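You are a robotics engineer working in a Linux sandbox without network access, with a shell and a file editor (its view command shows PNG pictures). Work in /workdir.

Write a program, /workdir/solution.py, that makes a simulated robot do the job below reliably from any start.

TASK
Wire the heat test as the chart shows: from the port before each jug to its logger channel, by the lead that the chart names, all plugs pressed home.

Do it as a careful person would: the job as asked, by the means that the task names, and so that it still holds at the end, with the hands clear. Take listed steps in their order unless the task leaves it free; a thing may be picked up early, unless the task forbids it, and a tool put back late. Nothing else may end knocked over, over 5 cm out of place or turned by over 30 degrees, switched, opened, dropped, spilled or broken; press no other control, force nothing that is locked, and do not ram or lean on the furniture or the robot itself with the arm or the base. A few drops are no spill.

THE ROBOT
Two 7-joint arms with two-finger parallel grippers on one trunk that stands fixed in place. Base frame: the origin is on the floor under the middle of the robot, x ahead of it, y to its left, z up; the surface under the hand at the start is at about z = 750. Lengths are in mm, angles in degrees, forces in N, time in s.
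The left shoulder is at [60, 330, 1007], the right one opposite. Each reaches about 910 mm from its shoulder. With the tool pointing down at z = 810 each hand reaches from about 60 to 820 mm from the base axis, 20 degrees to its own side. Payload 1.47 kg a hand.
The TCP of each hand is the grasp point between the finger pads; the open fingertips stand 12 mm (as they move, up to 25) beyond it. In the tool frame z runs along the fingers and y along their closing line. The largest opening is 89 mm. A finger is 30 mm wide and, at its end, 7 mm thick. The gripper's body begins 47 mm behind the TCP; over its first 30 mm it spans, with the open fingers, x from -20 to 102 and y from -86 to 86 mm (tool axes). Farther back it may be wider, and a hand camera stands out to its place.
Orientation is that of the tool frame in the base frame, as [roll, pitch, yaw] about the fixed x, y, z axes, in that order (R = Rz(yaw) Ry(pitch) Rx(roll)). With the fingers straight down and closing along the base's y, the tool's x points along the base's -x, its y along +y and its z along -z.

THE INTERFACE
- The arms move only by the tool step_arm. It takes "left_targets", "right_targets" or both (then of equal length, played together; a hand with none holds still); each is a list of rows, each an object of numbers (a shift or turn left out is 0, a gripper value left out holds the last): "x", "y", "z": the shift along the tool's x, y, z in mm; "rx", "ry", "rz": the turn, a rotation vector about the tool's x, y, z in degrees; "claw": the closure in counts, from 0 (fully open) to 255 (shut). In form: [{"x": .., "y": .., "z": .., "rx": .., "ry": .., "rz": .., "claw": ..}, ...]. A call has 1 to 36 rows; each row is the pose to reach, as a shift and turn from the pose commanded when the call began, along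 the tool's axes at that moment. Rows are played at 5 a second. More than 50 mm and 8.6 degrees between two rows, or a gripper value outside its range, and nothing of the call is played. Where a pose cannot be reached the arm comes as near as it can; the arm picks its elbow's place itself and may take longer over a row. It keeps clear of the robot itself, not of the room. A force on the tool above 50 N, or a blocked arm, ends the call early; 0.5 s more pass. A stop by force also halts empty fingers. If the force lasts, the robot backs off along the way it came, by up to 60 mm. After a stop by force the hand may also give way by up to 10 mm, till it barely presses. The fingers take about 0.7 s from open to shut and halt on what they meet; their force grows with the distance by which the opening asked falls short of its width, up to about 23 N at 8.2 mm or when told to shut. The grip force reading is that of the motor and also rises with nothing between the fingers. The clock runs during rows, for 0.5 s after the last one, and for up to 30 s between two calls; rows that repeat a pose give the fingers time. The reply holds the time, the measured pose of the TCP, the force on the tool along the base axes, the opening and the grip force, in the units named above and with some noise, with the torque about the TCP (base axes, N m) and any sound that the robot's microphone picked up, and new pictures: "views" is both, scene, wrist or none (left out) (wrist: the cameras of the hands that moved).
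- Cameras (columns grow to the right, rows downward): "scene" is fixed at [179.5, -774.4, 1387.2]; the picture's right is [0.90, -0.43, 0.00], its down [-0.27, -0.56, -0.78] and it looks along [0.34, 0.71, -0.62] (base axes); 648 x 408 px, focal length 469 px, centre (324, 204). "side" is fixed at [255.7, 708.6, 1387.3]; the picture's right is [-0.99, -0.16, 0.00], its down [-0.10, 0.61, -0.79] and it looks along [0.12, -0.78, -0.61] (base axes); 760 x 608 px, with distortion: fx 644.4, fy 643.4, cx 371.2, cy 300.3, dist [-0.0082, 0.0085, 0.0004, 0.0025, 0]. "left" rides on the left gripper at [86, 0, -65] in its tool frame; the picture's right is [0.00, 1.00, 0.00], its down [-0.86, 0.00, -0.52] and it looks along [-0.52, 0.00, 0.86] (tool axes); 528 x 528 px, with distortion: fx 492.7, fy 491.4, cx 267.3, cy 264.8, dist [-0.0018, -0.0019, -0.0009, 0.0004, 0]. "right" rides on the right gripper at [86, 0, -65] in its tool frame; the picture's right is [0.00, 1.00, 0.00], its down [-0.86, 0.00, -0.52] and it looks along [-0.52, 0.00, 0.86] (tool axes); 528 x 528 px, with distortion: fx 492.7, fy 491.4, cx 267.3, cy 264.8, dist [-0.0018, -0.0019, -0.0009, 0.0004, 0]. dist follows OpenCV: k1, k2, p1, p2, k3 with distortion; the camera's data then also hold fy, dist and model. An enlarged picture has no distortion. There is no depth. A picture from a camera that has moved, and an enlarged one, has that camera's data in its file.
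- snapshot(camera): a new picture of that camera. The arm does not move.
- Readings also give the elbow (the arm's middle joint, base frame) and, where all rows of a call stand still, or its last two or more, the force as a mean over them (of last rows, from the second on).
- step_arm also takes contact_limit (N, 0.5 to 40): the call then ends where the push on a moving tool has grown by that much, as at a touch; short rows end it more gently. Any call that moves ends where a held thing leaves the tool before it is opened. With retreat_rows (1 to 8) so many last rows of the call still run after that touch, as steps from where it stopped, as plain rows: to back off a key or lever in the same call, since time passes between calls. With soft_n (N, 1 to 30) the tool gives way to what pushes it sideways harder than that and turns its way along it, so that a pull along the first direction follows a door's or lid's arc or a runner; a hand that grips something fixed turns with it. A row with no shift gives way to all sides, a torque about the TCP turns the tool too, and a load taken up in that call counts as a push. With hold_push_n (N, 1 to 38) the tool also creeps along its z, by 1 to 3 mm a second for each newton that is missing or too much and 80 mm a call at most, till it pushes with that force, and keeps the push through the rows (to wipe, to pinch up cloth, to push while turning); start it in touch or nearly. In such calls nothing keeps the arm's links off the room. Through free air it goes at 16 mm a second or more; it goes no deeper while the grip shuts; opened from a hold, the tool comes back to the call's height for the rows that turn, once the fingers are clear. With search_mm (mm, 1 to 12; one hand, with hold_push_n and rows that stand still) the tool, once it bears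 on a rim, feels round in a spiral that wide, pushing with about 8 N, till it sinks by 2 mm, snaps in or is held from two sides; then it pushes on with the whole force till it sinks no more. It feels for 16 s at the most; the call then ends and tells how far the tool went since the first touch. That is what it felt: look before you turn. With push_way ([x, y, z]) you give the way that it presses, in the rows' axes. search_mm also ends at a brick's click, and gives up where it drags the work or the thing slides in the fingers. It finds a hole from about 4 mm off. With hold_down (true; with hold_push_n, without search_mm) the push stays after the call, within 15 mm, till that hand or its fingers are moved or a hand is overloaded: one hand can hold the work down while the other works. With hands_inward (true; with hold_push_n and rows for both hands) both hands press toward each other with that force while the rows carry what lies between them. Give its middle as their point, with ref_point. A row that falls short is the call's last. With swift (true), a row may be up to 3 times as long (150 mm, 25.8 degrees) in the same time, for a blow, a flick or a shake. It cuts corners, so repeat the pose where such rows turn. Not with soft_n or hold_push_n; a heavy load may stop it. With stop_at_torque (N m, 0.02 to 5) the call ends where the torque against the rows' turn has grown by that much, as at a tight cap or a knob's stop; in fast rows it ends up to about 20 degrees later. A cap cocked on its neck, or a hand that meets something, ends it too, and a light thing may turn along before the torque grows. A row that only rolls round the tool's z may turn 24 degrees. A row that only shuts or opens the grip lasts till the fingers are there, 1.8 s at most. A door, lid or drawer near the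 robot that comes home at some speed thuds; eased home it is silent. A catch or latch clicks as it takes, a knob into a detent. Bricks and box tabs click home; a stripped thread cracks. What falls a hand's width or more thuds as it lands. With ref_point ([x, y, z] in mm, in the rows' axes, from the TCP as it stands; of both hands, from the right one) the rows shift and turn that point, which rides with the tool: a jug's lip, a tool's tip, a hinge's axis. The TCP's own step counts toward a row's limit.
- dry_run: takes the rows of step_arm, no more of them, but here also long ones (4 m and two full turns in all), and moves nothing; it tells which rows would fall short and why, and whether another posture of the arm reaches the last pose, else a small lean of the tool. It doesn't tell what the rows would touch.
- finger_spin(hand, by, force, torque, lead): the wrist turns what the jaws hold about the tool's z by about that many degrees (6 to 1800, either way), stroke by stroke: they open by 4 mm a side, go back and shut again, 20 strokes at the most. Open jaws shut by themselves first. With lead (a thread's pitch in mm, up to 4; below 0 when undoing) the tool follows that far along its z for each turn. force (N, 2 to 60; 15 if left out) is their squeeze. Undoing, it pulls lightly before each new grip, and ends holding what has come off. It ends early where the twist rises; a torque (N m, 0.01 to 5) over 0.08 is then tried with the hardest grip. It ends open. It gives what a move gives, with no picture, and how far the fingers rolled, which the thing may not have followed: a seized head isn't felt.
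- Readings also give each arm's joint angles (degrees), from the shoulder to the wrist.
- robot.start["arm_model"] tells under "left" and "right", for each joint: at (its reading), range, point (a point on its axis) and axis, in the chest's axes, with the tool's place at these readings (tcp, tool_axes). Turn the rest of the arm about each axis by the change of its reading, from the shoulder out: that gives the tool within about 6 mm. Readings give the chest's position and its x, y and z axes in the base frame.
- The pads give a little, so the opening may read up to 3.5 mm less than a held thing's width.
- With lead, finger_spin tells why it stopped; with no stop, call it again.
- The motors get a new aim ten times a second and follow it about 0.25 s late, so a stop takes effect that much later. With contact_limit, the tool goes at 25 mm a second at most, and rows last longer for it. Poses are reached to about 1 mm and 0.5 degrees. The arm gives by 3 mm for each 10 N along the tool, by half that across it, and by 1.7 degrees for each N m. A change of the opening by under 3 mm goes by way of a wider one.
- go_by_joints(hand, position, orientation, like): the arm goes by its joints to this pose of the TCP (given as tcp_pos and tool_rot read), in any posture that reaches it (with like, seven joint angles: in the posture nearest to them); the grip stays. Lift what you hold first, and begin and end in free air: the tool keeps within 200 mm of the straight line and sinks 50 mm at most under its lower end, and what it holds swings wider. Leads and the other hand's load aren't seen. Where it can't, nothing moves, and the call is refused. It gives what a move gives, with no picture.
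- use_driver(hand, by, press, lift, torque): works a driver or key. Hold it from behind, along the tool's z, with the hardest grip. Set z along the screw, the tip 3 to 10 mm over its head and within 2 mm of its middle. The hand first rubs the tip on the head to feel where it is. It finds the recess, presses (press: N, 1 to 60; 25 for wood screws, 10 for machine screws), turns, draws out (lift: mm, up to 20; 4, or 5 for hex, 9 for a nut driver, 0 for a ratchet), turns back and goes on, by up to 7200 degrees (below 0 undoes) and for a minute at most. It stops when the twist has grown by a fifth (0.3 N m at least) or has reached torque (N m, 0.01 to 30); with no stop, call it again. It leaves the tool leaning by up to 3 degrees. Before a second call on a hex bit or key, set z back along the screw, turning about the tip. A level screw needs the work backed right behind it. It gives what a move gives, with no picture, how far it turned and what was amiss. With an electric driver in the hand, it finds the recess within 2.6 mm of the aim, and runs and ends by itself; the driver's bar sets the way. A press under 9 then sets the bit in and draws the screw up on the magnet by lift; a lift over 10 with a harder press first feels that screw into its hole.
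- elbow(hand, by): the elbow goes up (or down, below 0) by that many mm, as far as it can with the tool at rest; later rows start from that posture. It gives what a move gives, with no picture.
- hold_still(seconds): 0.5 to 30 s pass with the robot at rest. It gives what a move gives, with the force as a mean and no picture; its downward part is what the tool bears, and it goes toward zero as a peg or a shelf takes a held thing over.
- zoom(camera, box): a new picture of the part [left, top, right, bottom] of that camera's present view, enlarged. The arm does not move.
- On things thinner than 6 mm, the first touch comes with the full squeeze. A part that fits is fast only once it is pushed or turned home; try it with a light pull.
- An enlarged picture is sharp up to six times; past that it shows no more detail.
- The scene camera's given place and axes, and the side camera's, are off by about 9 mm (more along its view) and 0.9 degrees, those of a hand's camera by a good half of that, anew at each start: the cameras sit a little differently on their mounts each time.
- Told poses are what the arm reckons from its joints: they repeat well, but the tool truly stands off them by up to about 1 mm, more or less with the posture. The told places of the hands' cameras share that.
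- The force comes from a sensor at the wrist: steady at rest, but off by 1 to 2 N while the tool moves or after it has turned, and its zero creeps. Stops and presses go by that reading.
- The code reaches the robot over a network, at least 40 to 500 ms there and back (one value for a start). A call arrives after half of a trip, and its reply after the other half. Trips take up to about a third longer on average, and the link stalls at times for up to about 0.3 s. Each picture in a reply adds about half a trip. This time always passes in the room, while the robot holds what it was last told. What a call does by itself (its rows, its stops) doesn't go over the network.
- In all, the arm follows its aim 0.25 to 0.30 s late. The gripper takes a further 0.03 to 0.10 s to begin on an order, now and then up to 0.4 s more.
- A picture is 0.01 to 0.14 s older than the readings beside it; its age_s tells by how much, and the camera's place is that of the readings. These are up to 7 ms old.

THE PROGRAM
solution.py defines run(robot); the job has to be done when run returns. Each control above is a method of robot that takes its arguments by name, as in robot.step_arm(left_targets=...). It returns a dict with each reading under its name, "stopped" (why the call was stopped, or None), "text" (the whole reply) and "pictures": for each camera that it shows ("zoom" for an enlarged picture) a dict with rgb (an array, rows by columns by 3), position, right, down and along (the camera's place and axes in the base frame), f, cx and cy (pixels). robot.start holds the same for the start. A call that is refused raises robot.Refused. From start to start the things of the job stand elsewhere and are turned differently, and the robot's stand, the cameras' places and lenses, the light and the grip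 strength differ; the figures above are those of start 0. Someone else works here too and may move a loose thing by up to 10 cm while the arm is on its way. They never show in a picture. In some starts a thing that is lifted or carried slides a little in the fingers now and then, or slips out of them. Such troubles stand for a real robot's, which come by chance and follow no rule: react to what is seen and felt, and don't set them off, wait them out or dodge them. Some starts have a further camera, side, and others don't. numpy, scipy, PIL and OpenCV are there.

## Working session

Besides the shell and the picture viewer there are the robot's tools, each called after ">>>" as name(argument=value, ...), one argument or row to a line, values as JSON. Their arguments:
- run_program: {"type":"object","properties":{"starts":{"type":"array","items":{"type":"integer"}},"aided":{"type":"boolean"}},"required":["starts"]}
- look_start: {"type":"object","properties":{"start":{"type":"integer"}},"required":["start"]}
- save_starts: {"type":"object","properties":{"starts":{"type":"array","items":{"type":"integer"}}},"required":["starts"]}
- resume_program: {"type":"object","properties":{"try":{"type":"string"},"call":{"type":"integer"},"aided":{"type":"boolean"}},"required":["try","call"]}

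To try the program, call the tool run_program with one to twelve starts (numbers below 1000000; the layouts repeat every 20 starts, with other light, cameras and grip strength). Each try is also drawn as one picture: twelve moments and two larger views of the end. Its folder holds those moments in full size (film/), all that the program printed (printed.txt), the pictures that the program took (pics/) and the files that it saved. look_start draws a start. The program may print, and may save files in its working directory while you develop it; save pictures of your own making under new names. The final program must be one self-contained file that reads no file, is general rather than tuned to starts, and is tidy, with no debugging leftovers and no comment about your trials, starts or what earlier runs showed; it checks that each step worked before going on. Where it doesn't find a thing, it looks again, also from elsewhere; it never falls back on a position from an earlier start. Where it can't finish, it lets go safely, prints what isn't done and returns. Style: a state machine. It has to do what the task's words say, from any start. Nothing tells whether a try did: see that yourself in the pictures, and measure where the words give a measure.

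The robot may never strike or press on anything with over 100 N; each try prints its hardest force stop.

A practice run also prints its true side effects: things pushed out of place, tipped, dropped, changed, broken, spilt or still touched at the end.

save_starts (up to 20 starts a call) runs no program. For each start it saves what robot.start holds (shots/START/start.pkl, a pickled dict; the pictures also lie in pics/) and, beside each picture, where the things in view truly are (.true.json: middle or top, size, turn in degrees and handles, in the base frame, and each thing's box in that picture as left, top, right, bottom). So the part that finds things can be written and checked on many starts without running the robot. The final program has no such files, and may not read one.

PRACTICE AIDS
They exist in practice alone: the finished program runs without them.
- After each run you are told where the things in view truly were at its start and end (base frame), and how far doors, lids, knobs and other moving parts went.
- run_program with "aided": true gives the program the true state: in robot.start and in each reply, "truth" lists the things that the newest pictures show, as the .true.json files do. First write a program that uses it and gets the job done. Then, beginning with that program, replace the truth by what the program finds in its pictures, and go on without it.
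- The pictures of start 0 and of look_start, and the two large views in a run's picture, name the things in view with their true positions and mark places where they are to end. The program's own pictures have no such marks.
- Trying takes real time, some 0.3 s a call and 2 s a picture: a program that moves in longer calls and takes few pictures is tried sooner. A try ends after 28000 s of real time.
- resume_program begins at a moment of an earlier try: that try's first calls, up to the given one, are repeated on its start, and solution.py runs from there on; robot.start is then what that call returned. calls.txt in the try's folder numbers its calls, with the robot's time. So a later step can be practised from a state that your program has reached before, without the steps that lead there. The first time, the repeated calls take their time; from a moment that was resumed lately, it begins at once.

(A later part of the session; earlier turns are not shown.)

```bash
cd /workdir && cat parts/50_rig.py parts/60_plans.py
```

```text
# ---------------------------------------------------------------- moving and looking

CAMERA_IN_TOOL = np.array([86.0, 0.0, -65.0])
CAMERA_LEAN = 31.2
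WORK_POSTURE = np.array([-45.0, -30.0, 75.0, 120.0, 10.0, 70.0, 115.0])
REST_POSTURE = np.array([-45.0, 0.0, 0.0, 100.0, -10.0, 70.0, 80.0])


def camera_pose(target, distance, heading, slant):
    """The tool's pose whose camera looks at target along heading, slant degrees off straight down."""
    axes = turn(Z, heading) @ turn(Y, CAMERA_LEAN - slant) @ TOOL_DOWN
    along = turn(Z, heading) @ turn(Y, -slant) @ -Z
    return Pose(np.asarray(target) - distance * along - axes @ CAMERA_IN_TOOL, axes)


def closure(opening):
    """The gripper's counts for an opening."""
    return int(round(np.interp(opening, [0, 16.1, 32.9, 54.1, 88.8], [255, 210, 160, 100, 0])))


class ArmModel:
    """An arm's kinematics, to choose postures with room in all joints."""

    def __init__(self, start, hand):
        model, chest = start["arm_model"][hand], np.array(start["chest position"])
        self.side = SIDE[hand]
        self.zero, self.limits = np.array(model["at"]), np.array(model["range"])
        self.points, self.axes = np.array(model["point"]) + chest, unit(model["axis"])
        self.tool = Pose(np.array(model["tcp"]) + chest,
                         Rotation.from_matrix(np.array(model["tool_axes"]).T).as_matrix())

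    def forward(self, joints):
        """For rows of joint angles: tool places, tool axes, and the joints' points and axes."""
        spin, shift = np.tile(np.eye(3), (len(joints), 1, 1)), np.zeros((len(joints), 3))
        points, axes = [], []
        for point, axis, angles in zip(self.points, self.axes, (joints - self.zero).T):
            points.append(spin @ point + shift)
            axes.append(spin @ axis)
            spin = spin @ turn(angles[:, None] * axis, 1)
            shift = points[-1] - spin @ point
        return spin @ self.tool.place + shift, spin @ self.tool.axes, np.stack(points, 1), np.stack(axes, 1)

    def solve(self, pose, joints, rounds=40, margin=10):
        """Bring rows of joint angles to a pose; also tells which of them got there."""
        for _ in range(rounds):
            place, axes, points, hinges = self.forward(joints)
            error = np.c_[(pose.place - place) / 300,
                          Rotation.from_matrix(pose.axes @ axes.transpose(0, 2, 1)).as_rotvec()]
            effect = np.concatenate([np.cross(hinges, place[:, None] - points) / 300, hinges], 2)
            normal = effect.transpose(0, 2, 1) @ effect + 1e-3 * np.eye(6)
            step = (effect @ np.linalg.solve(normal, error[..., None]))[..., 0]
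            step /= np.maximum(1, abs(step).max(1) / 0.4)[:, None]
            joints = np.clip(joints + np.degrees(step), self.limits[:, 0] + margin, self.limits[:, 1] - margin)
        return joints, np.linalg.norm(error, axis=1) < 0.01

    def posture(self, pose, like=WORK_POSTURE):
        """Joint angles near like for a pose, elbow up and on its own side, or None."""
        seeds = like + np.random.default_rng(0).normal(0, 35, (60, 7))
        joints, reached = self.solve(pose, seeds)
        elbows = self.forward(joints)[2][:, 3]
        joints = joints[reached & (elbows[:, 2] > 1050) & (elbows[:, 1] * self.side > 50)]
        if len(joints) == 0:
            return None
        room = np.minimum(joints - self.limits[:, 0], self.limits[:, 1] - joints)
        strain = ((joints - like) ** 2 + 10 * np.maximum(40 - room, 0) ** 2).sum(1)
        return joints[strain.argmin()]


class Rig:
    """The robot's calls in terms of base-frame poses; keeps the newest readings and sounds."""

    def __init__(self, robot):
        self.robot, self.reading = robot, robot.start
        self.mounts = {hand: np.zeros(6) for hand in SIDE}
        self.gains = {hand: np.ones(3) for hand in SIDE}
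        self.arms = {hand: ArmModel(robot.start, hand) for hand in SIDE}
        self.sounds = Counter()
        self.shut = dict.fromkeys(SIDE, False)  # whether the fingers were last told to shut
        self.space = None                       # what a swing has to clear, once that is known
        self.tool_in_camera = {}
        for hand in SIDE:
            camera, tool = told_camera(robot.start["pictures"][hand]), self.pose(hand)
            self.tool_in_camera[hand] = Pose(camera.from_base(tool.place), camera.axes.T @ tool.axes)

    def view(self, hand, picture):
        camera, tool = told_camera(picture), self.tool_in_camera[hand]
        tool = Pose(camera.to_base(tool.place), camera.axes @ tool.axes)
        view = View(picture, hand, tool, self.width(hand))
        self.correct(view)
        return view

    def correct(self, view):
        view.remount(self.mounts[view.hand])
        view.balance(self.gains[view.hand])

    def start_view(self, hand):
        return self.view(hand, self.robot.start["pictures"][hand])

    def act(self, control, **arguments):
        """Call one of the robot's controls that move; tells whether it ran to its end."""
        try:
            self.reading = control(**arguments)
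        except self.robot.Refused:
            return False
        for line in self.reading["text"].splitlines():
            if line.startswith("heard:"):
                self.sounds.update(word.strip() for word in line[6:].split(","))
        return not self.reading["stopped"]

    def pose(self, hand):
        axes = Rotation.from_euler("xyz", self.reading[f"{hand}_tool_rot"], degrees=True).as_matrix()
        return Pose(np.array(self.reading[f"{hand}_tcp_pos"], float), axes)

    def force(self, hand):
        return np.array(self.reading[f"{hand}_contact_force"], float)

    def width(self, hand):
        return self.reading[f"{hand}_width"]

    def play(self, hand, rows, **options):
        if "claw" in rows[0]:
            self.shut[hand] = rows[0]["claw"] == closure(0)
        return self.act(self.robot.step_arm, **{f"{hand}_targets": rows}, **options)

    def move(self, hand, *goals, step=40.0, opening=None, settle=0, **options):
        """Go along straight lines through these poses; tells whether the last was reached."""
        path = [self.pose(hand)]
        for goal in goals:
            path += path[-1].steps_to(goal, step, 7.5)
        path = path[1:] + path[-1:] * settle
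        for first in range(0, len(path), 22):
            here = self.pose(hand)
            if not here.near(path[first], 49, 8.5):
                return False
            rows = [here.row_to(pose) for pose in path[first:first + 22]]
            if opening is not None:
                rows[0]["claw"] = closure(opening)
            if not self.play(hand, rows, **options):
                return False
        return self.pose(hand).near(goals[-1], 6, 3)

    def can_move(self, hand, *goals):
        path = [self.pose(hand)]
        for goal in goals:
            path += path[-1].steps_to(goal, 100, 15)
        try:
            reply = self.robot.dry_run(**{f"{hand}_targets": [path[0].row_to(pose) for pose in path[1:]]})
        except self.robot.Refused:
            return False
        return "every row is in reach" in reply["text"]

    def swing(self, hand, goal, like=WORK_POSTURE):
        """Go to a pose by the joints, into a roomy posture near like; higher up if the jugs are in the way."""
        arm, joints = self.arms[hand], np.array([self.reading[f"{hand}_joint angles"]])
        for lift in (0, 80, 160):
            start, end = self.pose(hand).shifted(lift * Z), goal.shifted(lift * Z)
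            posture = arm.posture(end, like)
            if posture is None:
                continue
            sweep = map(Pose, *arm.forward(np.linspace(arm.solve(start, joints, margin=0)[0][0], posture, 12))[:2])
            if self.space and any(self.space.room(pose, OPEN) < 10 for pose in (goal, *sweep)):
                continue
            if lift:
                self.move(hand, start)
            angles = Rotation.from_matrix(end.axes).as_euler("xyz", degrees=True)
            arrived = self.act(self.robot.go_by_joints, hand=hand, position=end.place.tolist(),
                               orientation=angles.tolist(), like=posture.tolist()) and self.pose(hand).near(end, 6, 3)
            return arrived and (not lift or self.move(hand, goal))
        return False

    def travel(self, hand, goal, **options):
        """Go to a pose through free air: in a straight line if the joints allow, else by the joints."""
        return (self.can_move(hand, goal) or self.swing(hand, goal)) and self.move(hand, goal, **options)

    def nudge(self, hand, shift):
        """Shift the commanded pose, keeping any push that it exerts; gives the force at rest after it."""
        rows = [dict(zip("xyz", (part * shift @ self.pose(hand).axes).tolist())) for part in (0.5, 1, 1, 1)]
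        self.play(hand, rows)
        return self.force(hand)

    def grip(self, hand, opening):
        self.play(hand, [{"claw": closure(opening)}])

    def look(self, hand):
        return self.view(hand, self.robot.snapshot(camera=hand)["pictures"][hand])

    def zoom(self, hand):
        """The middle third of this hand's view, enlarged."""
        height, width = self.robot.start["pictures"][hand]["rgb"].shape[:2]
        box = [width // 3, height // 3, 2 * width // 3, 2 * height // 3]
        return self.view(hand, self.robot.zoom(camera=hand, box=box)["pictures"]["zoom"])


# ---------------------------------------------------------------- grasps and free space

OPEN, AJAR, SNUG = 88.8, 23.0, 19.0
FINGERTIP = np.array([0.0, 0.0, 25.0])

# Solids are boxes (low corner, high corner) grown by a radius. These stand fixed in the board's frame:
# the table, the plate, the logger, the ports and the jugs with their probes.
FIXTURES = ([((-2000, -2000, -100), (2000, 2000, 0), 0), ((-55, -335, 0), (160, 335, 9), 0),
             ((-47, -96, 0), (53, 96, 55), 0)]
            + [((-47, y - 24, 0), (-9, y + 24, z), 0) for _, y, z in PORTS]
            + [((75, y, 0), (75, y, top), radius) for _, y, _ in PORTS for top, radius in ((100, 54), (190, 48))])
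# Each jug's probe wire comes into its port from the front, on the right of the socket.
PROBE_WIRES = [((-55, y - 20, z), (-28, y - 12, z + 23), 0) for _, y, z in PORTS]


def hand_solids(opening):
    """The fingers, knuckles, palm, camera and wrist in the tool's frame, each with a step to sample it by."""
    pad = opening / 2
    half = [((-15, pad, 5), (15, pad + 7.5, 25), 4),
            ((-15, pad, -20), (15, pad + 13, 5), 7),
            ((-18, pad, -50), (18, pad + 42, -22), 12),
            ((-22, 0, -130), (32, 60, -47), 20),
            ((-62, 0, -128), (-30, 30, -86), 20),
            ((78, 0, -98), (110, 22, -62), 16),
            ((-45, 0, -280), (45, 45, -130), 30)]
    return [(*np.sort(np.multiply(corners, [1, side, 1]), 0), step) for *corners, step in half for side in (1, -1)]


def box_points(low, high, step):
    spans = [np.linspace(a, b, int(np.ceil((b - a) / step)) + 1) for a, b in zip(low, high)]
    return np.stack(np.meshgrid(*spans), -1).reshape(-1, 3)


def box_distances(points, boxes):
    """From each point (rows) to each box (columns), below zero inside it."""
    low, high = (np.array([box[corner] for box in boxes], np.float32) for corner in (0, 1))
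    points = points.astype(np.float32)[:, None]
    gaps = np.maximum(low - points, points - high)
    return np.linalg.norm(np.maximum(gaps, 0), axis=2) + np.minimum(gaps.max(2), 0)


class Space:
    """What the hand has to keep clear of: the fixtures and these plugs, each as a row of beads."""

    def __init__(self, board, plugs=(), fixtures=FIXTURES):
        beads = [(a, BODY_RADIUS) for a in np.arange(-28, 0, 4)] + [(a, PIN_RADIUS) for a in np.arange(-39, 30, 3)]
        self.board, self.fixtures = board, fixtures
        self.beads = np.reshape([plug.at(along) for plug in plugs for along, _ in beads], (-1, 3))
        self.radii = np.reshape([radius for _ in plugs for _, radius in beads], (-1, 1))

    def room(self, pose, opening):
        """The hand's least distance from the solids, below zero where it is inside one."""
        hand = hand_solids(opening)
        points = self.board.from_base(pose.to_base(np.vstack([box_points(*solid) for solid in hand])))
        nearest = (box_distances(points, self.fixtures) - [radius for _, _, radius in self.fixtures]).min()
        return (box_distances(pose.from_base(self.beads), hand) - self.radii).min(initial=nearest)

    def admits(self, poses, opening):
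        """Whether the hand stays clear on straight lines from the first of these poses through the others."""
        return all(self.room(pose, opening) > 0
                   for here, goal in itertools.pairwise(poses) for pose in here.steps_to(goal, 20, 6))


@dataclass(frozen=True)
class Grasp:
    """A way to pinch a plug. With the default place, lean and facing it can go into a socket."""
    along: float = -15.5  # where on the plug's axis the fingertips' middle is
    lean: float = 45.0    # of the hand, away from its camera
    facing: int = 1       # 1 with the camera toward the pin, -1 toward the cable
    roll: float = 0.0     # round the plug's axis
    spare: float = 8.0    # between the open fingers and the plug

    @property
    def inserts(self):
        return (self.along, self.lean, self.facing) == (Grasp.along, Grasp.lean, Grasp.facing)

    @property
    def width(self):
        return 2 * (BODY_RADIUS if self.along < 0 else PIN_RADIUS)

    @property
    def opening(self):
        return self.width + self.spare

    def up(self, plug):
        """The side from which the fingers come: the top, or the front of a plug that hangs."""
        side = Z if abs(plug.way[2]) < 0.8 else -X
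        return turn(plug.way, self.roll) @ unit(side - (side @ plug.way) * plug.way)

    def pose(self, plug, height=0.0):
        """The tool's pose, so far short of where the fingers reach the underside of the plug's body."""
        way, up = self.facing * plug.way, self.up(plug)
        axes = np.c_[way, np.cross(way, up), -up] @ turn(Y, self.lean)
        tip = plug.at(self.along) + (15 * abs(np.sin(np.radians(self.lean))) - BODY_RADIUS + height) * up
        return Pose(tip - axes @ FINGERTIP, axes)

    def held(self, colour):
        """A plug held just so, in the tool's frame."""
        plug = Plug(colour, np.zeros(3), X)
        return plug.within(self.pose(plug))


# The grasps to choose from, the best first. Those that cannot insert serve to lay a plug out afresh.
GRASPS = ([Grasp(roll=roll, spare=spare) for roll in (0, 12, -12, 35, -35) for spare in (8, 4.5)]
          + [Grasp(along, lean, facing, roll, spare) for roll, spare in ((0, 6), (0, 3), (12, 5), (-12, 5))
             for along, lean, facing in itertools.product((-15, 17, 27, -25), (0, 25, 45, -25, -45), (1, -1))])


def holding_pose(held, tip, way, side):
    """The tool's pose that gives the held plug this tip and way, with the hand on this side of it."""
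    normal = unit(np.cross(Y, held.way))
    normal *= -np.sign(normal[2])
    axes = np.c_[way, side, np.cross(way, side)] @ np.c_[held.way, normal, np.cross(held.way, normal)].T
    return Pose(tip - axes @ held.at(PIN_LENGTH), axes)
```

```bash
cd /workdir && sed -n 268,322p parts/70_job.py; cat parts/30_plugs.py
```

```text
    def find(self):
        """Look for a loose plug of the lead, its port's end first: on the table, then all round the board."""
        sockets, port = self.open_sockets(self.colour), self.wiring[self.colour][0]
        port_side = np.sign(SOCKETS[port, 1])
        hands = sorted(SIDE, key=lambda hand: (SIDE[hand] == port_side) != (port in sockets))
        for (looks, *search), hand in itertools.product([(PLUG_LOOKS,), (STRAY_LOOKS, (12, 36, 62), 20)], hands):
            for view in self.tour(hand, looks):
                for plug in self.note_plugs(view, *search):
                    if plug.colour == self.colour and all(
                            np.linalg.norm(plug.shoulder - place) > 15 for colour, place in self.mistaken
                            if colour == self.colour):
                        self.plug, self.views["plug"] = plug, [view]
                        self.socket = sockets[0 if self.board.from_base(plug.shoulder)[1] * port_side > 0 else -1]
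                        return self.close_in
        self.mistaken.clear()
        self.tries[self.colour] += 2
        return self.choose

    def close_in(self):
        """Look at the plug from near and from another side, which tells its height and tilt."""
        views, middle, pose = self.views["plug"], self.plug.at(-15.0), Grasp().pose(self.plug)
        ray = unit(middle - views[0].place)
        beside = [pose.shifted(pose.axes @ [0, y, -100]) for y in (65, -65)
                  if self.plug.way[1] * SIDE[self.hand] > 0.5]
        around = [camera_pose(middle, 300, -heading * SIDE[self.hand], 30) for heading in (85, 45, 0)]
        options = [pose for group in (beside, around) for pose in sorted(
            group, key=lambda pose: -angle_between(ray, middle - pose.to_base(CAMERA_IN_TOOL)))]
        if not any(self.go(pose, opening=AJAR) for pose in options):
            return self.choose
        views.append(self.rig.look(self.hand))
        across = unit(np.cross(Z, self.plug.way))
        shifts = np.array([2 * across, 2 * np.cross(ray, across), 4 * ray])
        plug = fit_plug(views, self.plug, shifts, [4 * Z, 4 * across])
        for tilt in (0, 40, 80, -40) if plug.score < 0.9 else ():
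            way = turn(across, tilt) @ self.plug.way
            wide = fit_plug(views, replace(plug, shoulder=middle + 15 * way, way=way), shifts * [[1], [1], [5]],
                            [10 * np.cross(way, across), 20 * across], stiffness=0.001)
            plug = wide if wide.score > plug.score + 0.03 else plug
        if tail_contrast(views, plug.reversed()) > tail_contrast(views, plug):
            plug = fit_plug(views, plug.reversed(), shifts, [4 * Z, 4 * across])
        if plug.score < (0.65 if LEAD_HUES[self.colour] else 0.8) or colour_of(views[-1], plug) != self.colour:
            self.mistaken.append((self.colour, self.plug.shoulder))
            return self.choose
        self.plug = self.levelled(plug) or plug
        return self.plan

    def plan(self):
        """Choose a grasp with room to pinch the plug, or at least to drag it, and bring a hand over it."""
        space, plug = self.space(on_table=True), self.plug
        leftward = plug.way[1] + self.board.from_base(plug.shoulder)[1] / 500
        failed = [grasp for colour, grasp in self.grasps if colour == self.colour]
        for lowest, grasp in itertools.product((4.5, 11), GRASPS):
            if grasp in failed or sum(other.along == grasp.along for other in failed) > 2 or any(
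                    space.room(grasp.pose(plug, height), grasp.opening) < 0.1 for height in (lowest, 15, 60)):
# ---------------------------------------------------------------- colours and plugs

# Hue and its tolerance; white has no hue.
LEAD_HUES = {"yellow": (51, 15), "orange": (22, 11), "purple": (278, 30), "white": None}
BODY_RADIUS, BODY_LENGTH, PIN_RADIUS, PIN_LENGTH = 7.5, 30.0, 3.0, 30.0


@dataclass
class Plug:
    colour: str
    shoulder: np.ndarray  # where the pin leaves the body
    way: np.ndarray       # toward the pin's tip
    score: float = 0.0

    def at(self, along):
        return self.shoulder + np.multiply.outer(along, self.way)

    def reversed(self):
        return replace(self, shoulder=self.at(-BODY_LENGTH), way=-self.way)

    def out_of(self, tool):
        """This plug, given in the tool's frame, in the base frame."""
        return replace(self, shoulder=tool.to_base(self.shoulder), way=tool.axes @ self.way)

    def within(self, tool):
        return replace(self, shoulder=tool.from_base(self.shoulder), way=self.way @ tool.axes)


def ramp(value, low, high):
    return np.clip((value - low) / (high - low), 0, 1)


def likeness(rgb, colour, palest=0.05):
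    """How much each pixel looks like a lead of this colour, 0 to 1. A hue counts from saturation palest on."""
    hsv = cv2.cvtColor(np.asarray(rgb, np.float32).reshape(-1, 1, 3), cv2.COLOR_RGB2HSV)
    hue, saturation, value = np.moveaxis(hsv.reshape(rgb.shape), -1, 0)
    if LEAD_HUES[colour] is None:
        return ramp(saturation, 0.32, 0.17) * ramp(value, 60, 190)
    middle, tolerance = LEAD_HUES[colour]
    hue = hue - 42 * np.maximum(0.7 - saturation, 0)  # glare pales a colour and raises its hue
    off = abs((hue - middle + 180) % 360 - 180) / tolerance
    return ramp(off, 1.3, 0.8) * ramp(saturation, palest, palest + 0.2) * ramp(value, 20, 60)


def outline_frames(view, shoulders, ways):
    """Per plug pose: its axis, the way across it in the picture, and the way toward the camera."""
    across = np.cross(ways, view.place - shoulders)
    across /= np.linalg.norm(across, axis=1, keepdims=True) + 1e-9
    return np.stack([ways, across, np.cross(across, ways)], 1)


def side_edge(first, last, offset):
    return [(along, offset, 0, 0, 1, 0) for along in np.linspace(first, last, 6)]


def end_edge(along):
    return [(along, BODY_RADIUS * np.sin(a), BODY_RADIUS * np.cos(a), 1, 0, 0) for a in np.linspace(-0.9, 0.9, 6)]


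def tip_edge():
    return [(PIN_LENGTH + PIN_RADIUS * (np.cos(a) - 1), PIN_RADIUS * np.sin(a), 0, np.cos(a), np.sin(a), 0)
            for a in np.linspace(-0.7, 0.7, 6)]


# The parts of a plug's outline, as points and normals in the outline frame, and their weights.
OUTLINE_POINTS = np.vstack([side_edge(-27, -3, BODY_RADIUS), side_edge(-27, -3, -BODY_RADIUS),
                            side_edge(4, 26, PIN_RADIUS), side_edge(4, 26, -PIN_RADIUS),
                            end_edge(0), end_edge(-BODY_LENGTH), tip_edge()])
OUTLINE_WEIGHTS = np.array([0.18, 0.18, 0.11, 0.11, 0.16, 0.16, 0.1])
PINLESS_WEIGHTS = np.array([0.25, 0.25, 0, 0, 0.2, 0.3, 0])
BODY_POINTS = np.array([(a, b, 5.0) for a in (-26, -19, -11, -4) for b in (-5.5, -2.0, 2.0, 5.5)])
SLEEVE_POINTS = np.array([(-34.5, 0, 3.5), (-36.5, 0, 3.0)])
CABLE_POINTS = np.array([(a, b, 1.5) for a, sway in ((-45, 3), (-65, 12)) for b in np.linspace(-sway, sway, 9)])


def surface_match(view, colour, shoulders, ways, tail=True):
    """Per plug pose, 0 to 1: has the body the lead's colour, with dark sleeve and cable as its tail?"""
    frames = outline_frames(view, shoulders, ways)
    body, seen = view.colours(shoulders[:, None] + BODY_POINTS @ frames)
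    match = (likeness(body, colour) * seen).mean(1)
    if not tail:
        return match
    sleeve, _ = view.colours(shoulders[:, None] + SLEEVE_POINTS @ frames)
    cable, _ = view.colours(shoulders[:, None] + CABLE_POINTS @ frames)
    darkness = ramp(sleeve.max(2).mean(1) / (body.max(2).mean(1) + 1), 0.9, 0.5)
    cable = ramp(likeness(cable, colour).reshape(len(ways), 2, -1).max(2), 0, 0.6)
    return match * (0.3 + 0.7 * darkness) * (0.4 + 0.6 * cable[:, 0]) * (0.6 + 0.4 * cable[:, 1])


def outline_match(view, shoulders, ways, slack, pin=True):
    """Per plug pose, 0 to 1: does the picture change across its outline, within slack mm?"""
    frames = outline_frames(view, shoulders, ways)
    slack = max(slack, 0.8 * np.linalg.norm(shoulders[0] - view.place) / view.focal[0])
    points, normals = OUTLINE_POINTS[:, :3], OUTLINE_POINTS[:, 3:]
    inner, _ = view.colours(shoulders[:, None] + (points - slack * normals) @ frames)
    outer, seen = view.colours(shoulders[:, None] + (points + slack * normals) @ frames)
    change = np.linalg.norm(np.sqrt(outer) - np.sqrt(inner), axis=2) * seen
    parts = (change / (change + 2.0)).reshape(len(ways), len(OUTLINE_WEIGHTS), -1).mean(2)
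    return np.exp(np.log(parts + 0.1) @ (OUTLINE_WEIGHTS if pin else PINLESS_WEIGHTS)) - 0.1


def fit_plug(views, plug, shifts, turns, pivot=-15.0, stiffness=0.004, tail=True, pin=True):
    """The plug's pose that matches the views best.

    The rows of shifts (mm) and turns (rotation vectors, about the axis point at pivot) are the
    ways in which it may differ from the pose given, each as long as the difference to expect.
    tail and pin tell whether these parts are in sight.
    """
    shifts, turns = np.reshape(shifts, (-1, 3)), np.reshape(turns, (-1, 3))
    random = np.random.default_rng(0)
    count = len(shifts) + len(turns)
    best = np.zeros((1, count))
    for spread, slack in zip(np.geomspace(1.0, 0.02, 9), np.geomspace(2.0, 0.3, 9)):
        tries = np.vstack([best, random.choice(best, 500) + spread * random.normal(size=(500, count))])
        ways = turn(tries[:, len(shifts):] @ turns, 1) @ plug.way
        shoulders = plug.at(pivot) + tries[:, :len(shifts)] @ shifts - pivot * ways
        scores = np.mean([0.5 * surface_match(view, plug.colour, shoulders, ways, tail)
                          + outline_match(view, shoulders, ways, slack, pin) for view in views], 0)
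        order = np.argsort(stiffness * (tries ** 2).sum(1) - scores)[:20]
        best = tries[order]
    return Plug(plug.colour, shoulders[order[0]], ways[order[0]], scores[order[0]])


def colours_on(view, plug, points):
    """The colours seen at these points of the plug's outline frame."""
    return view.colours(plug.shoulder + points @ outline_frames(view, plug.shoulder[None], plug.way[None])[0])[0]


def colour_of(view, plug, palest=0.22):
    """The lead whose colour the plug's body has in a near view; white if it has no strong hue."""
    body = colours_on(view, plug, BODY_POINTS)
    return max(LEAD_HUES, key=lambda colour: likeness(body, colour, palest).mean() if LEAD_HUES[colour] else 0.4)


def tail_contrast(views, plug):
    """How much brighter the cable is than the sleeve. A pin that is taken for them shows no such step."""
    points = level_grid(-BODY_LENGTH - np.array([5, 6.5, 8, 12.5, 14, 15.5]), np.linspace(-1.5, 1.5, 5), 2.5)
    sleeve, cable = np.transpose([colours_on(view, plug, points).max(2).reshape(2, -1).mean(1) for view in views])
    return np.log((cable + 20) / (sleeve + 20)).sum()


def find_plugs(view, colour, spots, tilt):
    """Plugs of this colour seen on a level grid of spots, which may be tilted by about so much."""
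    headings = turn(np.arange(0, 360, 10.0)[:, None] * Z, 1) @ X
    plan, seen = view.colours(spots)
    middles = spots[cv2.blur(likeness(plan, colour) * seen, (5, 5)) > 0.5]
    if len(middles) == 0:
        return []
    sleeves, _ = view.colours(middles[:, None] - 20.5 * headings + 3 * Z)
    rows, columns = np.nonzero(sleeves.max(2) < 0.82 * view.colours(middles)[0].max(1)[:, None])
    if len(rows) == 0:
        return []
    ways = headings[columns]
    shoulders = middles[rows] + ways * BODY_LENGTH / 2
    surface = surface_match(view, colour, shoulders, ways)
    keep = np.argsort(-surface)[:6000]
    scores = surface[keep] * outline_match(view, shoulders[keep], ways[keep], 2.0)
    guesses = [Plug(colour, shoulders[k], ways[k], score) for k, score in zip(keep, scores) if score > 0.15]
    return [fit_plug([view], guess, np.diag([2.5, 2.5, 0.3 * tilt]), [6 * Z, tilt * np.cross(Z, guess.way)])
            for guess in distinct(guesses, 0.0)[:6] if view.shows(guess.at([-46, -10, 30]))]


def distinct(plugs, along):
    """The best of each bunch of plugs whose axis points at along lie together."""
    kept = []
    for plug in sorted(plugs, key=lambda p: -p.score):
        if all(np.linalg.norm(plug.at(along) - other.at(along)) > 12 for other in kept):
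            kept.append(plug)
    return kept
```

```bash
cd /workdir && cat dev/mk.sh dev/x_go.py dev/why.py dev/t.sh dev/lib.py; cat dev/tap.py; ls runs 2>/dev/null | tail -30; ls
```

```text
mk () 
{ 
    ( echo "CASE=$2";
    cat dev/${3:-x_twist.py} ) > /tmp/x.py;
    python3 dev/mkres.py $1 /tmp/x.py
}
def main(job,tap):
    rig=job.rig; h=job.hand=CASE['hand']; job.board=job.boards[h]; done(job,*CASE['done']); k=job.socket=CASE['socket']; job.filled[k]=h; job.colour=CASE['colour']
    for j in job.filled: job.mouths[j]=job.boards[job.filled[j]].to_base(SOCKETS[j]+[0,0,CASE.get('dz',0)])
    job.pressed|=job.seated; job.mouth=job.mouths[k]; job.grasp=Grasp(); job.held=Grasp().held(job.colour)
    job.heading=job.headings()[0]; job.regrips[k]=CASE.get('count',0)
    job.wiring={c:s for c,s in job.wiring.items() if s[1] in job.filled}
    go_on(job.verify)
exec(open('/workdir/dev/lib.py').read())
log,ex=loadrun('runs/'+sys.argv[1]); B=Board(*ex['board']); rig=ex['rig']; sp=Space(B)
t=open('runs/'+sys.argv[1]+'/trace.txt').read()
G=re.findall(r'== aim \w+ \w+ \d+ (.*)',t)
for (i,e),g in zip([(i,e) for i,e in enumerate(log) if e['tag']=='aim'],G):
    if not g.strip(): continue
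    p=Plug(*e['plug']); h=e['hand']
    print(i,p.colour,B.from_base(p.at(-15.)),'base',p.at(-15.)[:2],'head',round(np.degrees(np.arctan2(p.way[1],p.way[0]))),g[6:].replace('along=','').replace('lean=','').replace('facing=',''),'| room',[round(float(min(sp.room(G_.pose(p,z),G_.opening) for z in (3.5,15,60))),1) for G_ in GRASPS[:6:1]],'post',[int(rig.arms[h].posture(Grasp().pose(p)) is not None) for h in SIDE])
#!/bin/bash
dev/tr.sh runs/$1 400 | sed -E "s/ q \[[^]]*\]//; s/'contact_limit': /c/; s/stopped in row [0-9]+ \((left|right) hand\): //" | cut -c1-${2:-150}
import glob,pickle,time,sys,json,re,os
exec(''.join(open(f).read() for f in sorted(glob.glob('/workdir/parts/*.py'))))
sys.path.insert(0,'/workdir/dev')
from mont import mont
np.set_printoptions(precision=1,suppress=True,linewidth=170)
def loadrun(d):
    log,extra=pickle.load(open(d+'/log.pkl','rb'))
    st=extra.get('start') or pickle.load(open('/workdir/shots/%s/start.pkl'%re.search(r'start(\d+)',d)[1],'rb'))
    class R: start=st
    rig=Rig(R); rig.mounts=extra.get('mounts') or rig.mounts
    extra['views0']=[rig.view(h,st['pictures'][h]) for h in SIDE if 'rgb' in st['pictures'][h]]; extra['rig']=rig
    for e in log:
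        for k,p in e['pictures'].items():
            p['rgb']=cv2.imdecode(p['rgb'],1)
            h=k if k in SIDE else e['hand']
            if h not in SIDE: continue
            rig.reading=e['reading']; e['view']=rig.view(h,p)
    S=[e['view'] for e in log if e['tag']=='survey' and 'view' in e]
    if extra.get('gains') or S and extra.get('board'):
        rig.gains=extra['gains']=extra.get('gains') or {h:colour_gains([v for v in S if v.hand==h],Board(*extra['board'])) for h in SIDE}
        for e in log:
            if 'view' in e: rig.correct(e['view'])
    return log,extra
def draw(view,plugs,im=None,scale=1):
    if im is None: im=cv2.resize(view.rgb[:,:,::-1].astype(np.uint8),None,fx=scale,fy=scale,interpolation=cv2.INTER_CUBIC)
    for p in plugs:
        uv=view.project(p.shoulder+OUTLINE_POINTS[:,:3]@outline_frames(view,p.shoulder[None],p.way[None])[0])
        for u in (uv+.5)*scale-.5: cv2.circle(im,(int(u[0]*16),int(u[1]*16)),16,(255,255,0),-1,cv2.LINE_AA,4)
    return im


# ---- development tap: logs every call and keeps the pictures
import pickle as _pickle, time as _time, traceback as _tb
class Tap:
    def __init__(s,robot):
        s._r=robot; s.start=robot.start; s.Refused=robot.Refused; s.log=[]; s.n=0; s.tag=None; s.f=open('trace.txt','w'); s.last=robot.start; s.truth=None; s.job=None
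    def __getattr__(s,name):
        fn=getattr(s._r,name)
        def call(**kw):
            s.n+=1
            h=kw.get('hand') or kw.get('camera') or ('left' if 'left_targets' in kw else 'right')
            try: r=fn(**kw)
            except s.Refused as e:
                print(s.n,name,h,'REFUSED',e,file=s.f,flush=True); raise
            opt={k:(len(v) if 'targets' in k else v) for k,v in kw.items() if k not in('hand','camera','position','orientation','like','push_way')}
            if 'left_tcp_pos' in r:
                s.last=r
                print(s.n,name,h,opt,'t',r['time'],r[h+'_tcp_pos'],r[h+'_tool_rot'],'F',r[h+'_contact_force'],'w',r[h+'_width'],'q',[round(a) for a in r[h+'_joint angles']],'e',r[h+'_ft_torque'],[t[:200] for t in r['text'].split('chest axes')[1].split('\n')[1:]] or '',file=s.f,flush=True)
            else: print(s.n,name,h,opt,r['text'][:200].replace('\n',' '),'pic',len(s.log),file=s.f,flush=True)
            if r.get('pictures'):
                s.truth=r.get('truth')
                pics={k:{**p,'rgb':cv2.imencode('.png',np.ascontiguousarray(p['rgb']))[1]} for k,p in r['pictures'].items()}
                j=s.job; pl=lambda p:p and (p.colour,p.shoulder,p.way,p.score)
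                s.log.append(dict(tag=s.tag,n=s.n,hand=h,pictures=pics,truth=r.get('truth'),reading={k:v for k,v in s.last.items() if k not in('pictures','text')},colour=j.colour,socket=j.socket,plug=pl(j.plug),held=pl(j.held),seated=set(j.seated)))
            return r
        return call
def run(robot):
    global fit_plug
    tap=Tap(robot)
    if OLD: tap.start=OLD['start']
    job=tap.job=Job(tap)
    if OLD:
        job.rig.reading=robot.hold_still(seconds=.5); job.board=Board(*OLD['board']); job.boards={h:Board(*OLD.get('boards',{}).get(h,OLD['board'])) for h in SIDE}; job.rig.space=Space(job.board); job.rig.mounts=OLD['mounts']; job.rig.gains=OLD.get('gains') or job.rig.gains
        job.wiring={'yellow':(6,1),'white':(7,4),'orange':(8,0),'purple':(9,3)}; job.lanes=dict(yellow=-230,white=-185,orange=-140,purple=-95)
    np.set_printoptions(precision=1,suppress=True,linewidth=170)
    def true(p):
        T=[(p.at(-5)-t['centre'],t['tilt']) for t in tap.truth or [] if t['name']==p.colour+' plug']
        return 'err %s tilt %s'%min(T,key=lambda t:np.linalg.norm(t[0])) if T else ''
    fp=fit_plug
    def fit_plug(views,plug,*a,**k):
        p=fp(views,plug,*a,**k)
        if tap.tag not in('read','find') or p.score>.7: print('     fit',p.colour,job.board.from_base(p.shoulder),'head',round(np.degrees(np.arctan2(p.way[1],p.way[0]))),'tilt',round(angle_between(p.way,-Z),1),'s',round(p.score,2),'moved',p.shoulder-plug.shoulder,true(p),file=tap.f)
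        return p
    seq=[]; prouds=[]
    def wrap(name):
        fn=getattr(job,name)
        def state(*a):
            tap.tag=name; seq.append(name if name!='find' else '\n'+job.colour); print('==',name,job.colour,job.hand,job.socket,job.grasp if name=='aim' and job.grasp!=Grasp() else '',file=tap.f,flush=True)
            r=fn(*a)
            if name=='align': print('     mouth',job.board.from_base(job.mouth)-SOCKETS[job.socket],'held',job.held.at(-25.),round(np.degrees(np.arctan2(job.held.way[2],job.held.way[0])),1),file=tap.f)
            if name=='verify': prouds.append('%.1f/%.2f'%(job.plug.shoulder[2]-job.mouths[job.socket][2],job.plug.score))
            after(job,tap,name)
            return r
        setattr(job,name,state)
    names=list(Job.__dict__)
    for n in names[names.index('survey'):names.index('finish')+1]: wrap(n)
    try: main(job,tap)
    except Exception: print(_tb.format_exc())
    finally:
        print(' '.join(seq).replace('close_in plan aim pinch lift carry align enter press release verify withdraw choose','OK').replace('OK \n','OK; '),'| t',tap.last['time'],'calls',tap.n,'pics',len(tap.log),dict(job.rig.sounds),*prouds)
        _pickle.dump((tap.log,dict(board=job.board and (job.board.origin,job.board.yaw),boards={h:(b.origin,b.yaw) for h,b in job.boards.items()},mounts=job.rig.mounts,gains=job.rig.gains,start=tap.start)),open('log.pkl','wb'))
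def after(job,tap,name): pass
OLD=None
def main(job,tap): job.run()
def go_on(state):
    while state: state=state()
def done(job,*sockets):
    for k in sockets: job.filled[k]='left' if k in(0,3,6,7) else 'right'; job.seated.add(k); job.mouths[k]=job.board.to_base(SOCKETS[k])
def plugs(job,tap,c): return [t['centre'] for t in tap.truth if t['name']==c+' plug']
027_start100
027_start102
027_start103
027_start104
027_start106
027_start109
027_start110
027_start111
027_start113
027_start114
028_start113
029_start111
030_start113
031_start111
031_start113
031_start65
031_start67
031_start68
031_start71
031_start73
031_start77
031_start85
031_start88
031_start91
031_start93
032_start91
033_start65
034_start93
035_start91
036_start91
dev
o1
o2
parts
parts_016
parts_020wb
parts_023
parts_027
parts_031
pics
runs
shots
solution.py
start0
v
```

```bash
cd /workdir && head -60 runs/036_start91/trace.txt | cut -c1-260; df -h /workdir | tail -1
```

```text
== verify yellow right 1 
1 snapshot right {} taken pic 0
     fit yellow [-0.9 45.9 57.6] head 90 tilt 0.1 s 1.15 moved [-0.9  0.9 -0.4] 
== regrip yellow right 1 
2 dry_run right {'right_targets': 3} every row is in reach pic 1
3 step_arm right {'right_targets': 4, 'contact_limit': 12.0} t 705.0 [563.1, 19.8, 878.8] [180.0, 45.2, -174.6] F [-0.2, -0.2, 0.3] w 18.5 q [-118, -35, 167, 98, 119, -29, 98] e [0.01, 0.02, 0.02] 
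4 step_arm right {'right_targets': 17, 'contact_limit': 12} t 709.1 [595.1, 23.8, 840.6] [179.9, 45.1, -174.5] F [-0.3, -0.4, 0.6] w 18.5 q [-116, -44, 160, 90, 130, -23, 90] e [0.03, -0.01, 0.02] 
== seize yellow right 1 
5 step_arm right {'right_targets': 1} t 710.7 [595.0, 23.8, 840.8] [179.9, 45.1, -175.0] F [-0.3, -0.5, 0.4] w 14.7 q [-116, -45, 160, 89, 130, -24, 90] e [0.03, -0.04, 0.02] 
== press yellow right 1 
6 step_arm right {'right_targets': 4} t 712.4 [595.1, 23.8, 840.7] [179.9, 45.4, -175.0] F [-2.1, -1.4, 5.7] w 14.7 q [-115, -45, 159, 89, 130, -23, 91] e [0.01, -0.06, 0.01] 
7 step_arm right {'right_targets': 4} t 714.0 [595.3, 23.9, 840.5] [179.8, 45.8, -175.2] F [-2.8, -2.4, 10.8] w 14.7 q [-114, -45, 158, 90, 130, -23, 92] e [-0.01, -0.15, 0.0] 
8 step_arm right {'right_targets': 4} t 715.6 [595.5, 24.0, 840.3] [179.7, 46.2, -175.3] F [-3.1, -3.0, 15.7] w 14.7 q [-113, -46, 156, 90, 130, -22, 93] e [0.0, -0.27, 0.0] 
9 step_arm right {'right_targets': 4} t 717.1 [595.4, 24.0, 839.8] [179.5, 46.5, -175.4] F [-4.7, -2.3, 19.3] w 14.7 q [-112, -46, 155, 91, 130, -21, 94] e [-0.01, -0.3, -0.01] 
10 step_arm right {'right_targets': 4} t 718.7 [595.3, 23.8, 839.3] [179.4, 46.8, -175.4] F [-1.5, -1.6, 20.5] w 14.7 q [-111, -46, 154, 91, 130, -21, 95] e [0.02, -0.43, 0.0] 
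11 step_arm right {'right_targets': 4} t 720.3 [595.3, 23.8, 839.2] [179.4, 46.9, -175.5] F [-2.9, -1.8, 23.1] w 14.7 q [-111, -46, 154, 91, 130, -20, 95] e [0.03, -0.46, 0.0] 
12 step_arm right {'right_targets': 4} t 721.8 [595.3, 23.7, 839.1] [179.2, 47.1, -175.6] F [-1.7, -0.8, 24.3] w 14.7 q [-110, -46, 153, 92, 130, -20, 95] e [0.05, -0.48, 0.02] 
13 step_arm right {'right_targets': 4} t 723.4 [595.3, 23.7, 839.1] [179.1, 47.2, -175.6] F [-2.1, -1.2, 25.4] w 14.7 q [-110, -46, 152, 92, 130, -20, 96] e [0.05, -0.53, 0.03] 
14 step_arm right {'right_targets': 4} t 725.0 [595.3, 23.7, 839.0] [179.1, 47.2, -175.6] F [-2.2, -0.9, 25.4] w 14.7 q [-110, -46, 152, 92, 130, -20, 96] e [0.02, -0.54, 0.0] 
15 step_arm right {'right_targets': 4} t 726.5 [595.0, 23.7, 838.5] [179.1, 47.3, -175.7] F [-1.0, -0.8, 25.9] w 14.7 q [-109, -46, 152, 92, 130, -19, 96] e [0.02, -0.54, 0.0] 
16 step_arm right {'right_targets': 4} t 728.1 [595.0, 23.7, 838.5] [179.1, 47.3, -175.7] F [-1.0, -0.6, 25.7] w 14.7 q [-109, -46, 152, 92, 130, -19, 96] e [0.02, -0.57, -0.01] 
17 step_arm right {'right_targets': 4} t 729.7 [594.9, 23.6, 838.1] [179.1, 47.3, -175.7] F [-0.6, -0.6, 25.4] w 14.7 q [-109, -46, 152, 92, 130, -19, 96] e [0.01, -0.56, -0.01] 
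18 step_arm right {'right_targets': 4} t 731.2 [595.1, 23.5, 836.1] [179.1, 47.2, -175.6] F [0.0, -0.2, 23.5] w 14.7 q [-109, -47, 152, 92, 130, -19, 96] e [0.03, -0.51, -0.03] 
19 step_arm right {'right_targets': 4} t 732.8 [594.8, 23.6, 835.1] [179.1, 47.1, -175.6] F [-0.1, 0.1, 23.8] w 14.7 q [-109, -47, 152, 92, 130, -19, 96] e [0.05, -0.48, -0.01] 
20 step_arm right {'right_targets': 4} t 734.4 [594.8, 23.5, 834.9] [179.0, 47.2, -175.7] F [0.2, 0.0, 24.8] w 14.7 q [-109, -47, 152, 92, 130, -19, 96] e [0.03, -0.44, -0.04] 
21 step_arm right {'right_targets': 4} t 736.0 [594.8, 23.5, 834.9] [179.0, 47.2, -175.8] F [-0.5, 0.1, 26.5] w 14.7 q [-109, -47, 151, 92, 130, -19, 96] e [0.05, -0.48, -0.02] 
22 step_arm right {'right_targets': 4} t 737.5 [594.8, 23.5, 835.0] [179.1, 46.9, -175.6] F [2.9, 1.2, 19.4] w 14.7 q [-110, -46, 152, 92, 130, -19, 96] e [0.03, -0.4, -0.05] 
== release yellow right 1 
23 step_arm right {'right_targets': 1} t 739.6 [594.6, 23.7, 836.1] [179.1, 47.0, -175.6] F [0.2, -0.3, 0.8] w 20.4 q [-110, -46, 152, 92, 130, -19, 96] e [0.02, 0.0, 0.01] 
24 step_arm right {'right_targets': 4} t 741.1 [559.8, 17.7, 862.5] [-179.2, 42.8, -173.9] F [0.1, 0.2, -0.6] w 20.4 q [-115, -38, 162, 95, 132, -27, 87] e [0.0, -0.05, -0.02] 
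== verify yellow right 1 
25 snapshot right {} taken pic 1
     fit yellow [-0.7 46.3 57.5] head -90 tilt 0.2 s 0.91 moved [-0.7  1.3 -0.5] 
== regrip yellow right 1 
26 dry_run right {'right_targets': 12} right hand would fall short: row 4, 5, 6, 7, 8, 9, 10, 11, 12 (row 4: joint 3, 5 at its end (1 is at the shoulder); short by 18.0 mm and 14.0 degrees; another posture of the arm reaches the last pose) pic 2
27 dry_run right {'right_targets': 11} right hand would fall short: row 3, 4, 5, 6, 7, 8, 9, 10, 11 (row 3: joint 3, 5 at its end (1 is at the shoulder); short by 6.0 mm and 4.0 degrees; another posture of the arm reaches the last pose) pic 2
28 dry_run right {'right_targets': 2} every row is in reach pic 2
29 step_arm right {'right_targets': 1, 'contact_limit': 12.0} t 744.0 [562.9, 22.0, 878.3] [179.9, 45.2, -174.8] F [0.0, -0.3, 0.2] w 18.9 q [-111, -37, 158, 95, 131, -26, 90] e [0.03, 0.03, 0.04] 
30 step_arm right {'right_targets': 17, 'contact_limit': 12} t 748.2 [596.7, 22.3, 841.4] [-180.0, 44.8, -174.9] F [0.0, -0.3, 0.8] w 18.5 q [-117, -45, 160, 88, 131, -24, 89] e [0.02, 0.02, 0.0] 
== seize yellow right 1 
31 step_arm right {'right_targets': 1} t 749.5 [596.2, 23.2, 841.5] [179.8, 44.8, -174.9] F [-0.3, 1.6, 0.6] w 14.7 q [-117, -44, 160, 88, 131, -24, 88] e [0.05, 0.01, 0.02] 
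== press yellow right 1 
32 step_arm right {'right_targets': 4} t 751.1 [596.2, 23.3, 841.4] [179.8, 45.0, -175.0] F [-2.5, 0.5, 5.3] w 14.7 q [-116, -45, 160, 89, 131, -24, 89] e [0.05, -0.1, 0.02] 
33 step_arm right {'right_targets': 4} t 752.7 [596.6, 23.4, 841.2] [179.7, 45.5, -175.2] F [-2.8, -0.5, 10.7] w 14.7 q [-115, -45, 158, 89, 131, -23, 90] e [0.03, -0.2, 0.02] 
34 step_arm right {'right_targets': 4} t 754.2 [596.7, 23.2, 841.0] [179.5, 45.9, -175.3] F [-3.4, 0.5, 15.7] w 14.7 q [-114, -45, 157, 90, 131, -22, 91] e [0.05, -0.25, 0.03] 
35 step_arm right {'right_targets': 4} t 755.8 [596.8, 24.0, 839.6] [179.6, 46.1, -175.3] F [-4.1, -1.3, 19.2] w 14.7 q [-113, -46, 156, 90, 131, -22, 92] e [0.06, -0.3, 0.08] 
36 step_arm right {'right_targets': 4} t 757.4 [596.8, 23.9, 839.5] [179.3, 46.3, -175.5] F [-4.5, -0.6, 21.5] w 14.7 q [-113, -46, 155, 90, 131, -21, 92] e [0.07, -0.36, 0.05] 
37 step_arm right {'right_targets': 4} t 759.0 [596.8, 23.9, 839.1] [179.3, 46.5, -175.6] F [-3.3, -0.5, 23.2] w 14.7 q [-112, -46, 154, 90, 131, -21, 93] e [0.06, -0.44, 0.01] 
38 step_arm right {'right_targets': 4} t 760.5 [596.7, 23.7, 839.1] [179.2, 46.6, -175.5] F [-1.7, 0.4, 23.2] w 14.7 q [-112, -46, 154, 90, 131, -21, 93] e [0.05, -0.45, 0.01] 
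39 step_arm right {'right_targets': 4} t 762.1 [596.5, 23.8, 838.1] [179.2, 46.7, -175.6] F [-1.4, 0.4, 23.8] w 14.7 q [-111, -46, 154, 90, 131, -20, 93] e [0.05, -0.44, 0.01] 
40 step_arm right {'right_targets': 4} t 763.7 [596.5, 23.7, 836.8] [179.2, 46.7, -175.6] F [-1.7, 0.4, 24.0] w 14.7 q [-111, -46, 154, 91, 131, -20, 93] e [0.07, -0.47, 0.02] 
41 step_arm right {'right_targets': 4} t 765.2 [596.3, 23.5, 836.7] [179.4, 46.8, -175.6] F [-0.1, -0.3, 23.6] w 14.7 q [-111, -46, 153, 91, 131, -20, 94] e [0.02, -0.48, 0.04] 
42 step_arm right {'right_targets': 4} t 766.8 [596.3, 23.4, 836.5] [179.3, 46.8, -175.7] F [-0.4, -0.1, 25.1] w 14.7 q [-111, -47, 153, 91, 131, -20, 94] e [0.02, -0.49, 0.02] 
43 step_arm right {'right_targets': 4} t 768.4 [596.3, 23.4, 836.5] [179.2, 46.8, -175.7] F [-0.6, 0.0, 25.3] w 14.7 q [-111, -47, 153, 91, 131, -20, 94] e [0.03, -0.51, 0.0] 
44 step_arm right {'right_targets': 4} t 769.9 [596.6, 23.5, 836.1] [179.2, 46.9, -175.7] F [-1.0, -0.1, 26.3] w 14.7 q [-110, -47, 153, 91, 131, -20, 94] e [0.03, -0.54, 0.0] 
45 step_arm right {'right_targets': 4} t 771.5 [596.7, 23.4, 836.0] [179.2, 46.9, -175.7] F [-0.6, -0.1, 25.9] w 14.7 q [-110, -47, 153, 91, 131, -20, 94] e [0.02, -0.54, 0.02] 
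46 step_arm right {'right_targets': 4} t 773.1 [596.7, 23.5, 835.9] [179.2, 46.9, -175.7] F [-1.0, -0.2, 26.4] w 14.7 q [-110, -47, 153, 91, 131, -20, 94] e [0.04, -0.54, 0.02] 
47 step_arm right {'right_targets': 4} t 774.6 [596.8, 23.5, 835.9] [179.2, 46.9, -175.7] F [-0.8, -0.2, 26.2] w 14.7 q [-110, -47, 153, 91, 131, -20, 94] e [0.04, -0.53, 0.04] 
48 step_arm right {'right_targets': 4} t 776.2 [596.7, 23.5, 835.9] [179.3, 46.7, -175.5] F [3.1, 1.7, 20.1] w 14.7 q [-111, -47, 153, 91, 131, -20, 94] e [0.04, -0.56, 0.03] 
== release yellow right 1 
/dev/vda        252G  7.9G   74G  10% /
```

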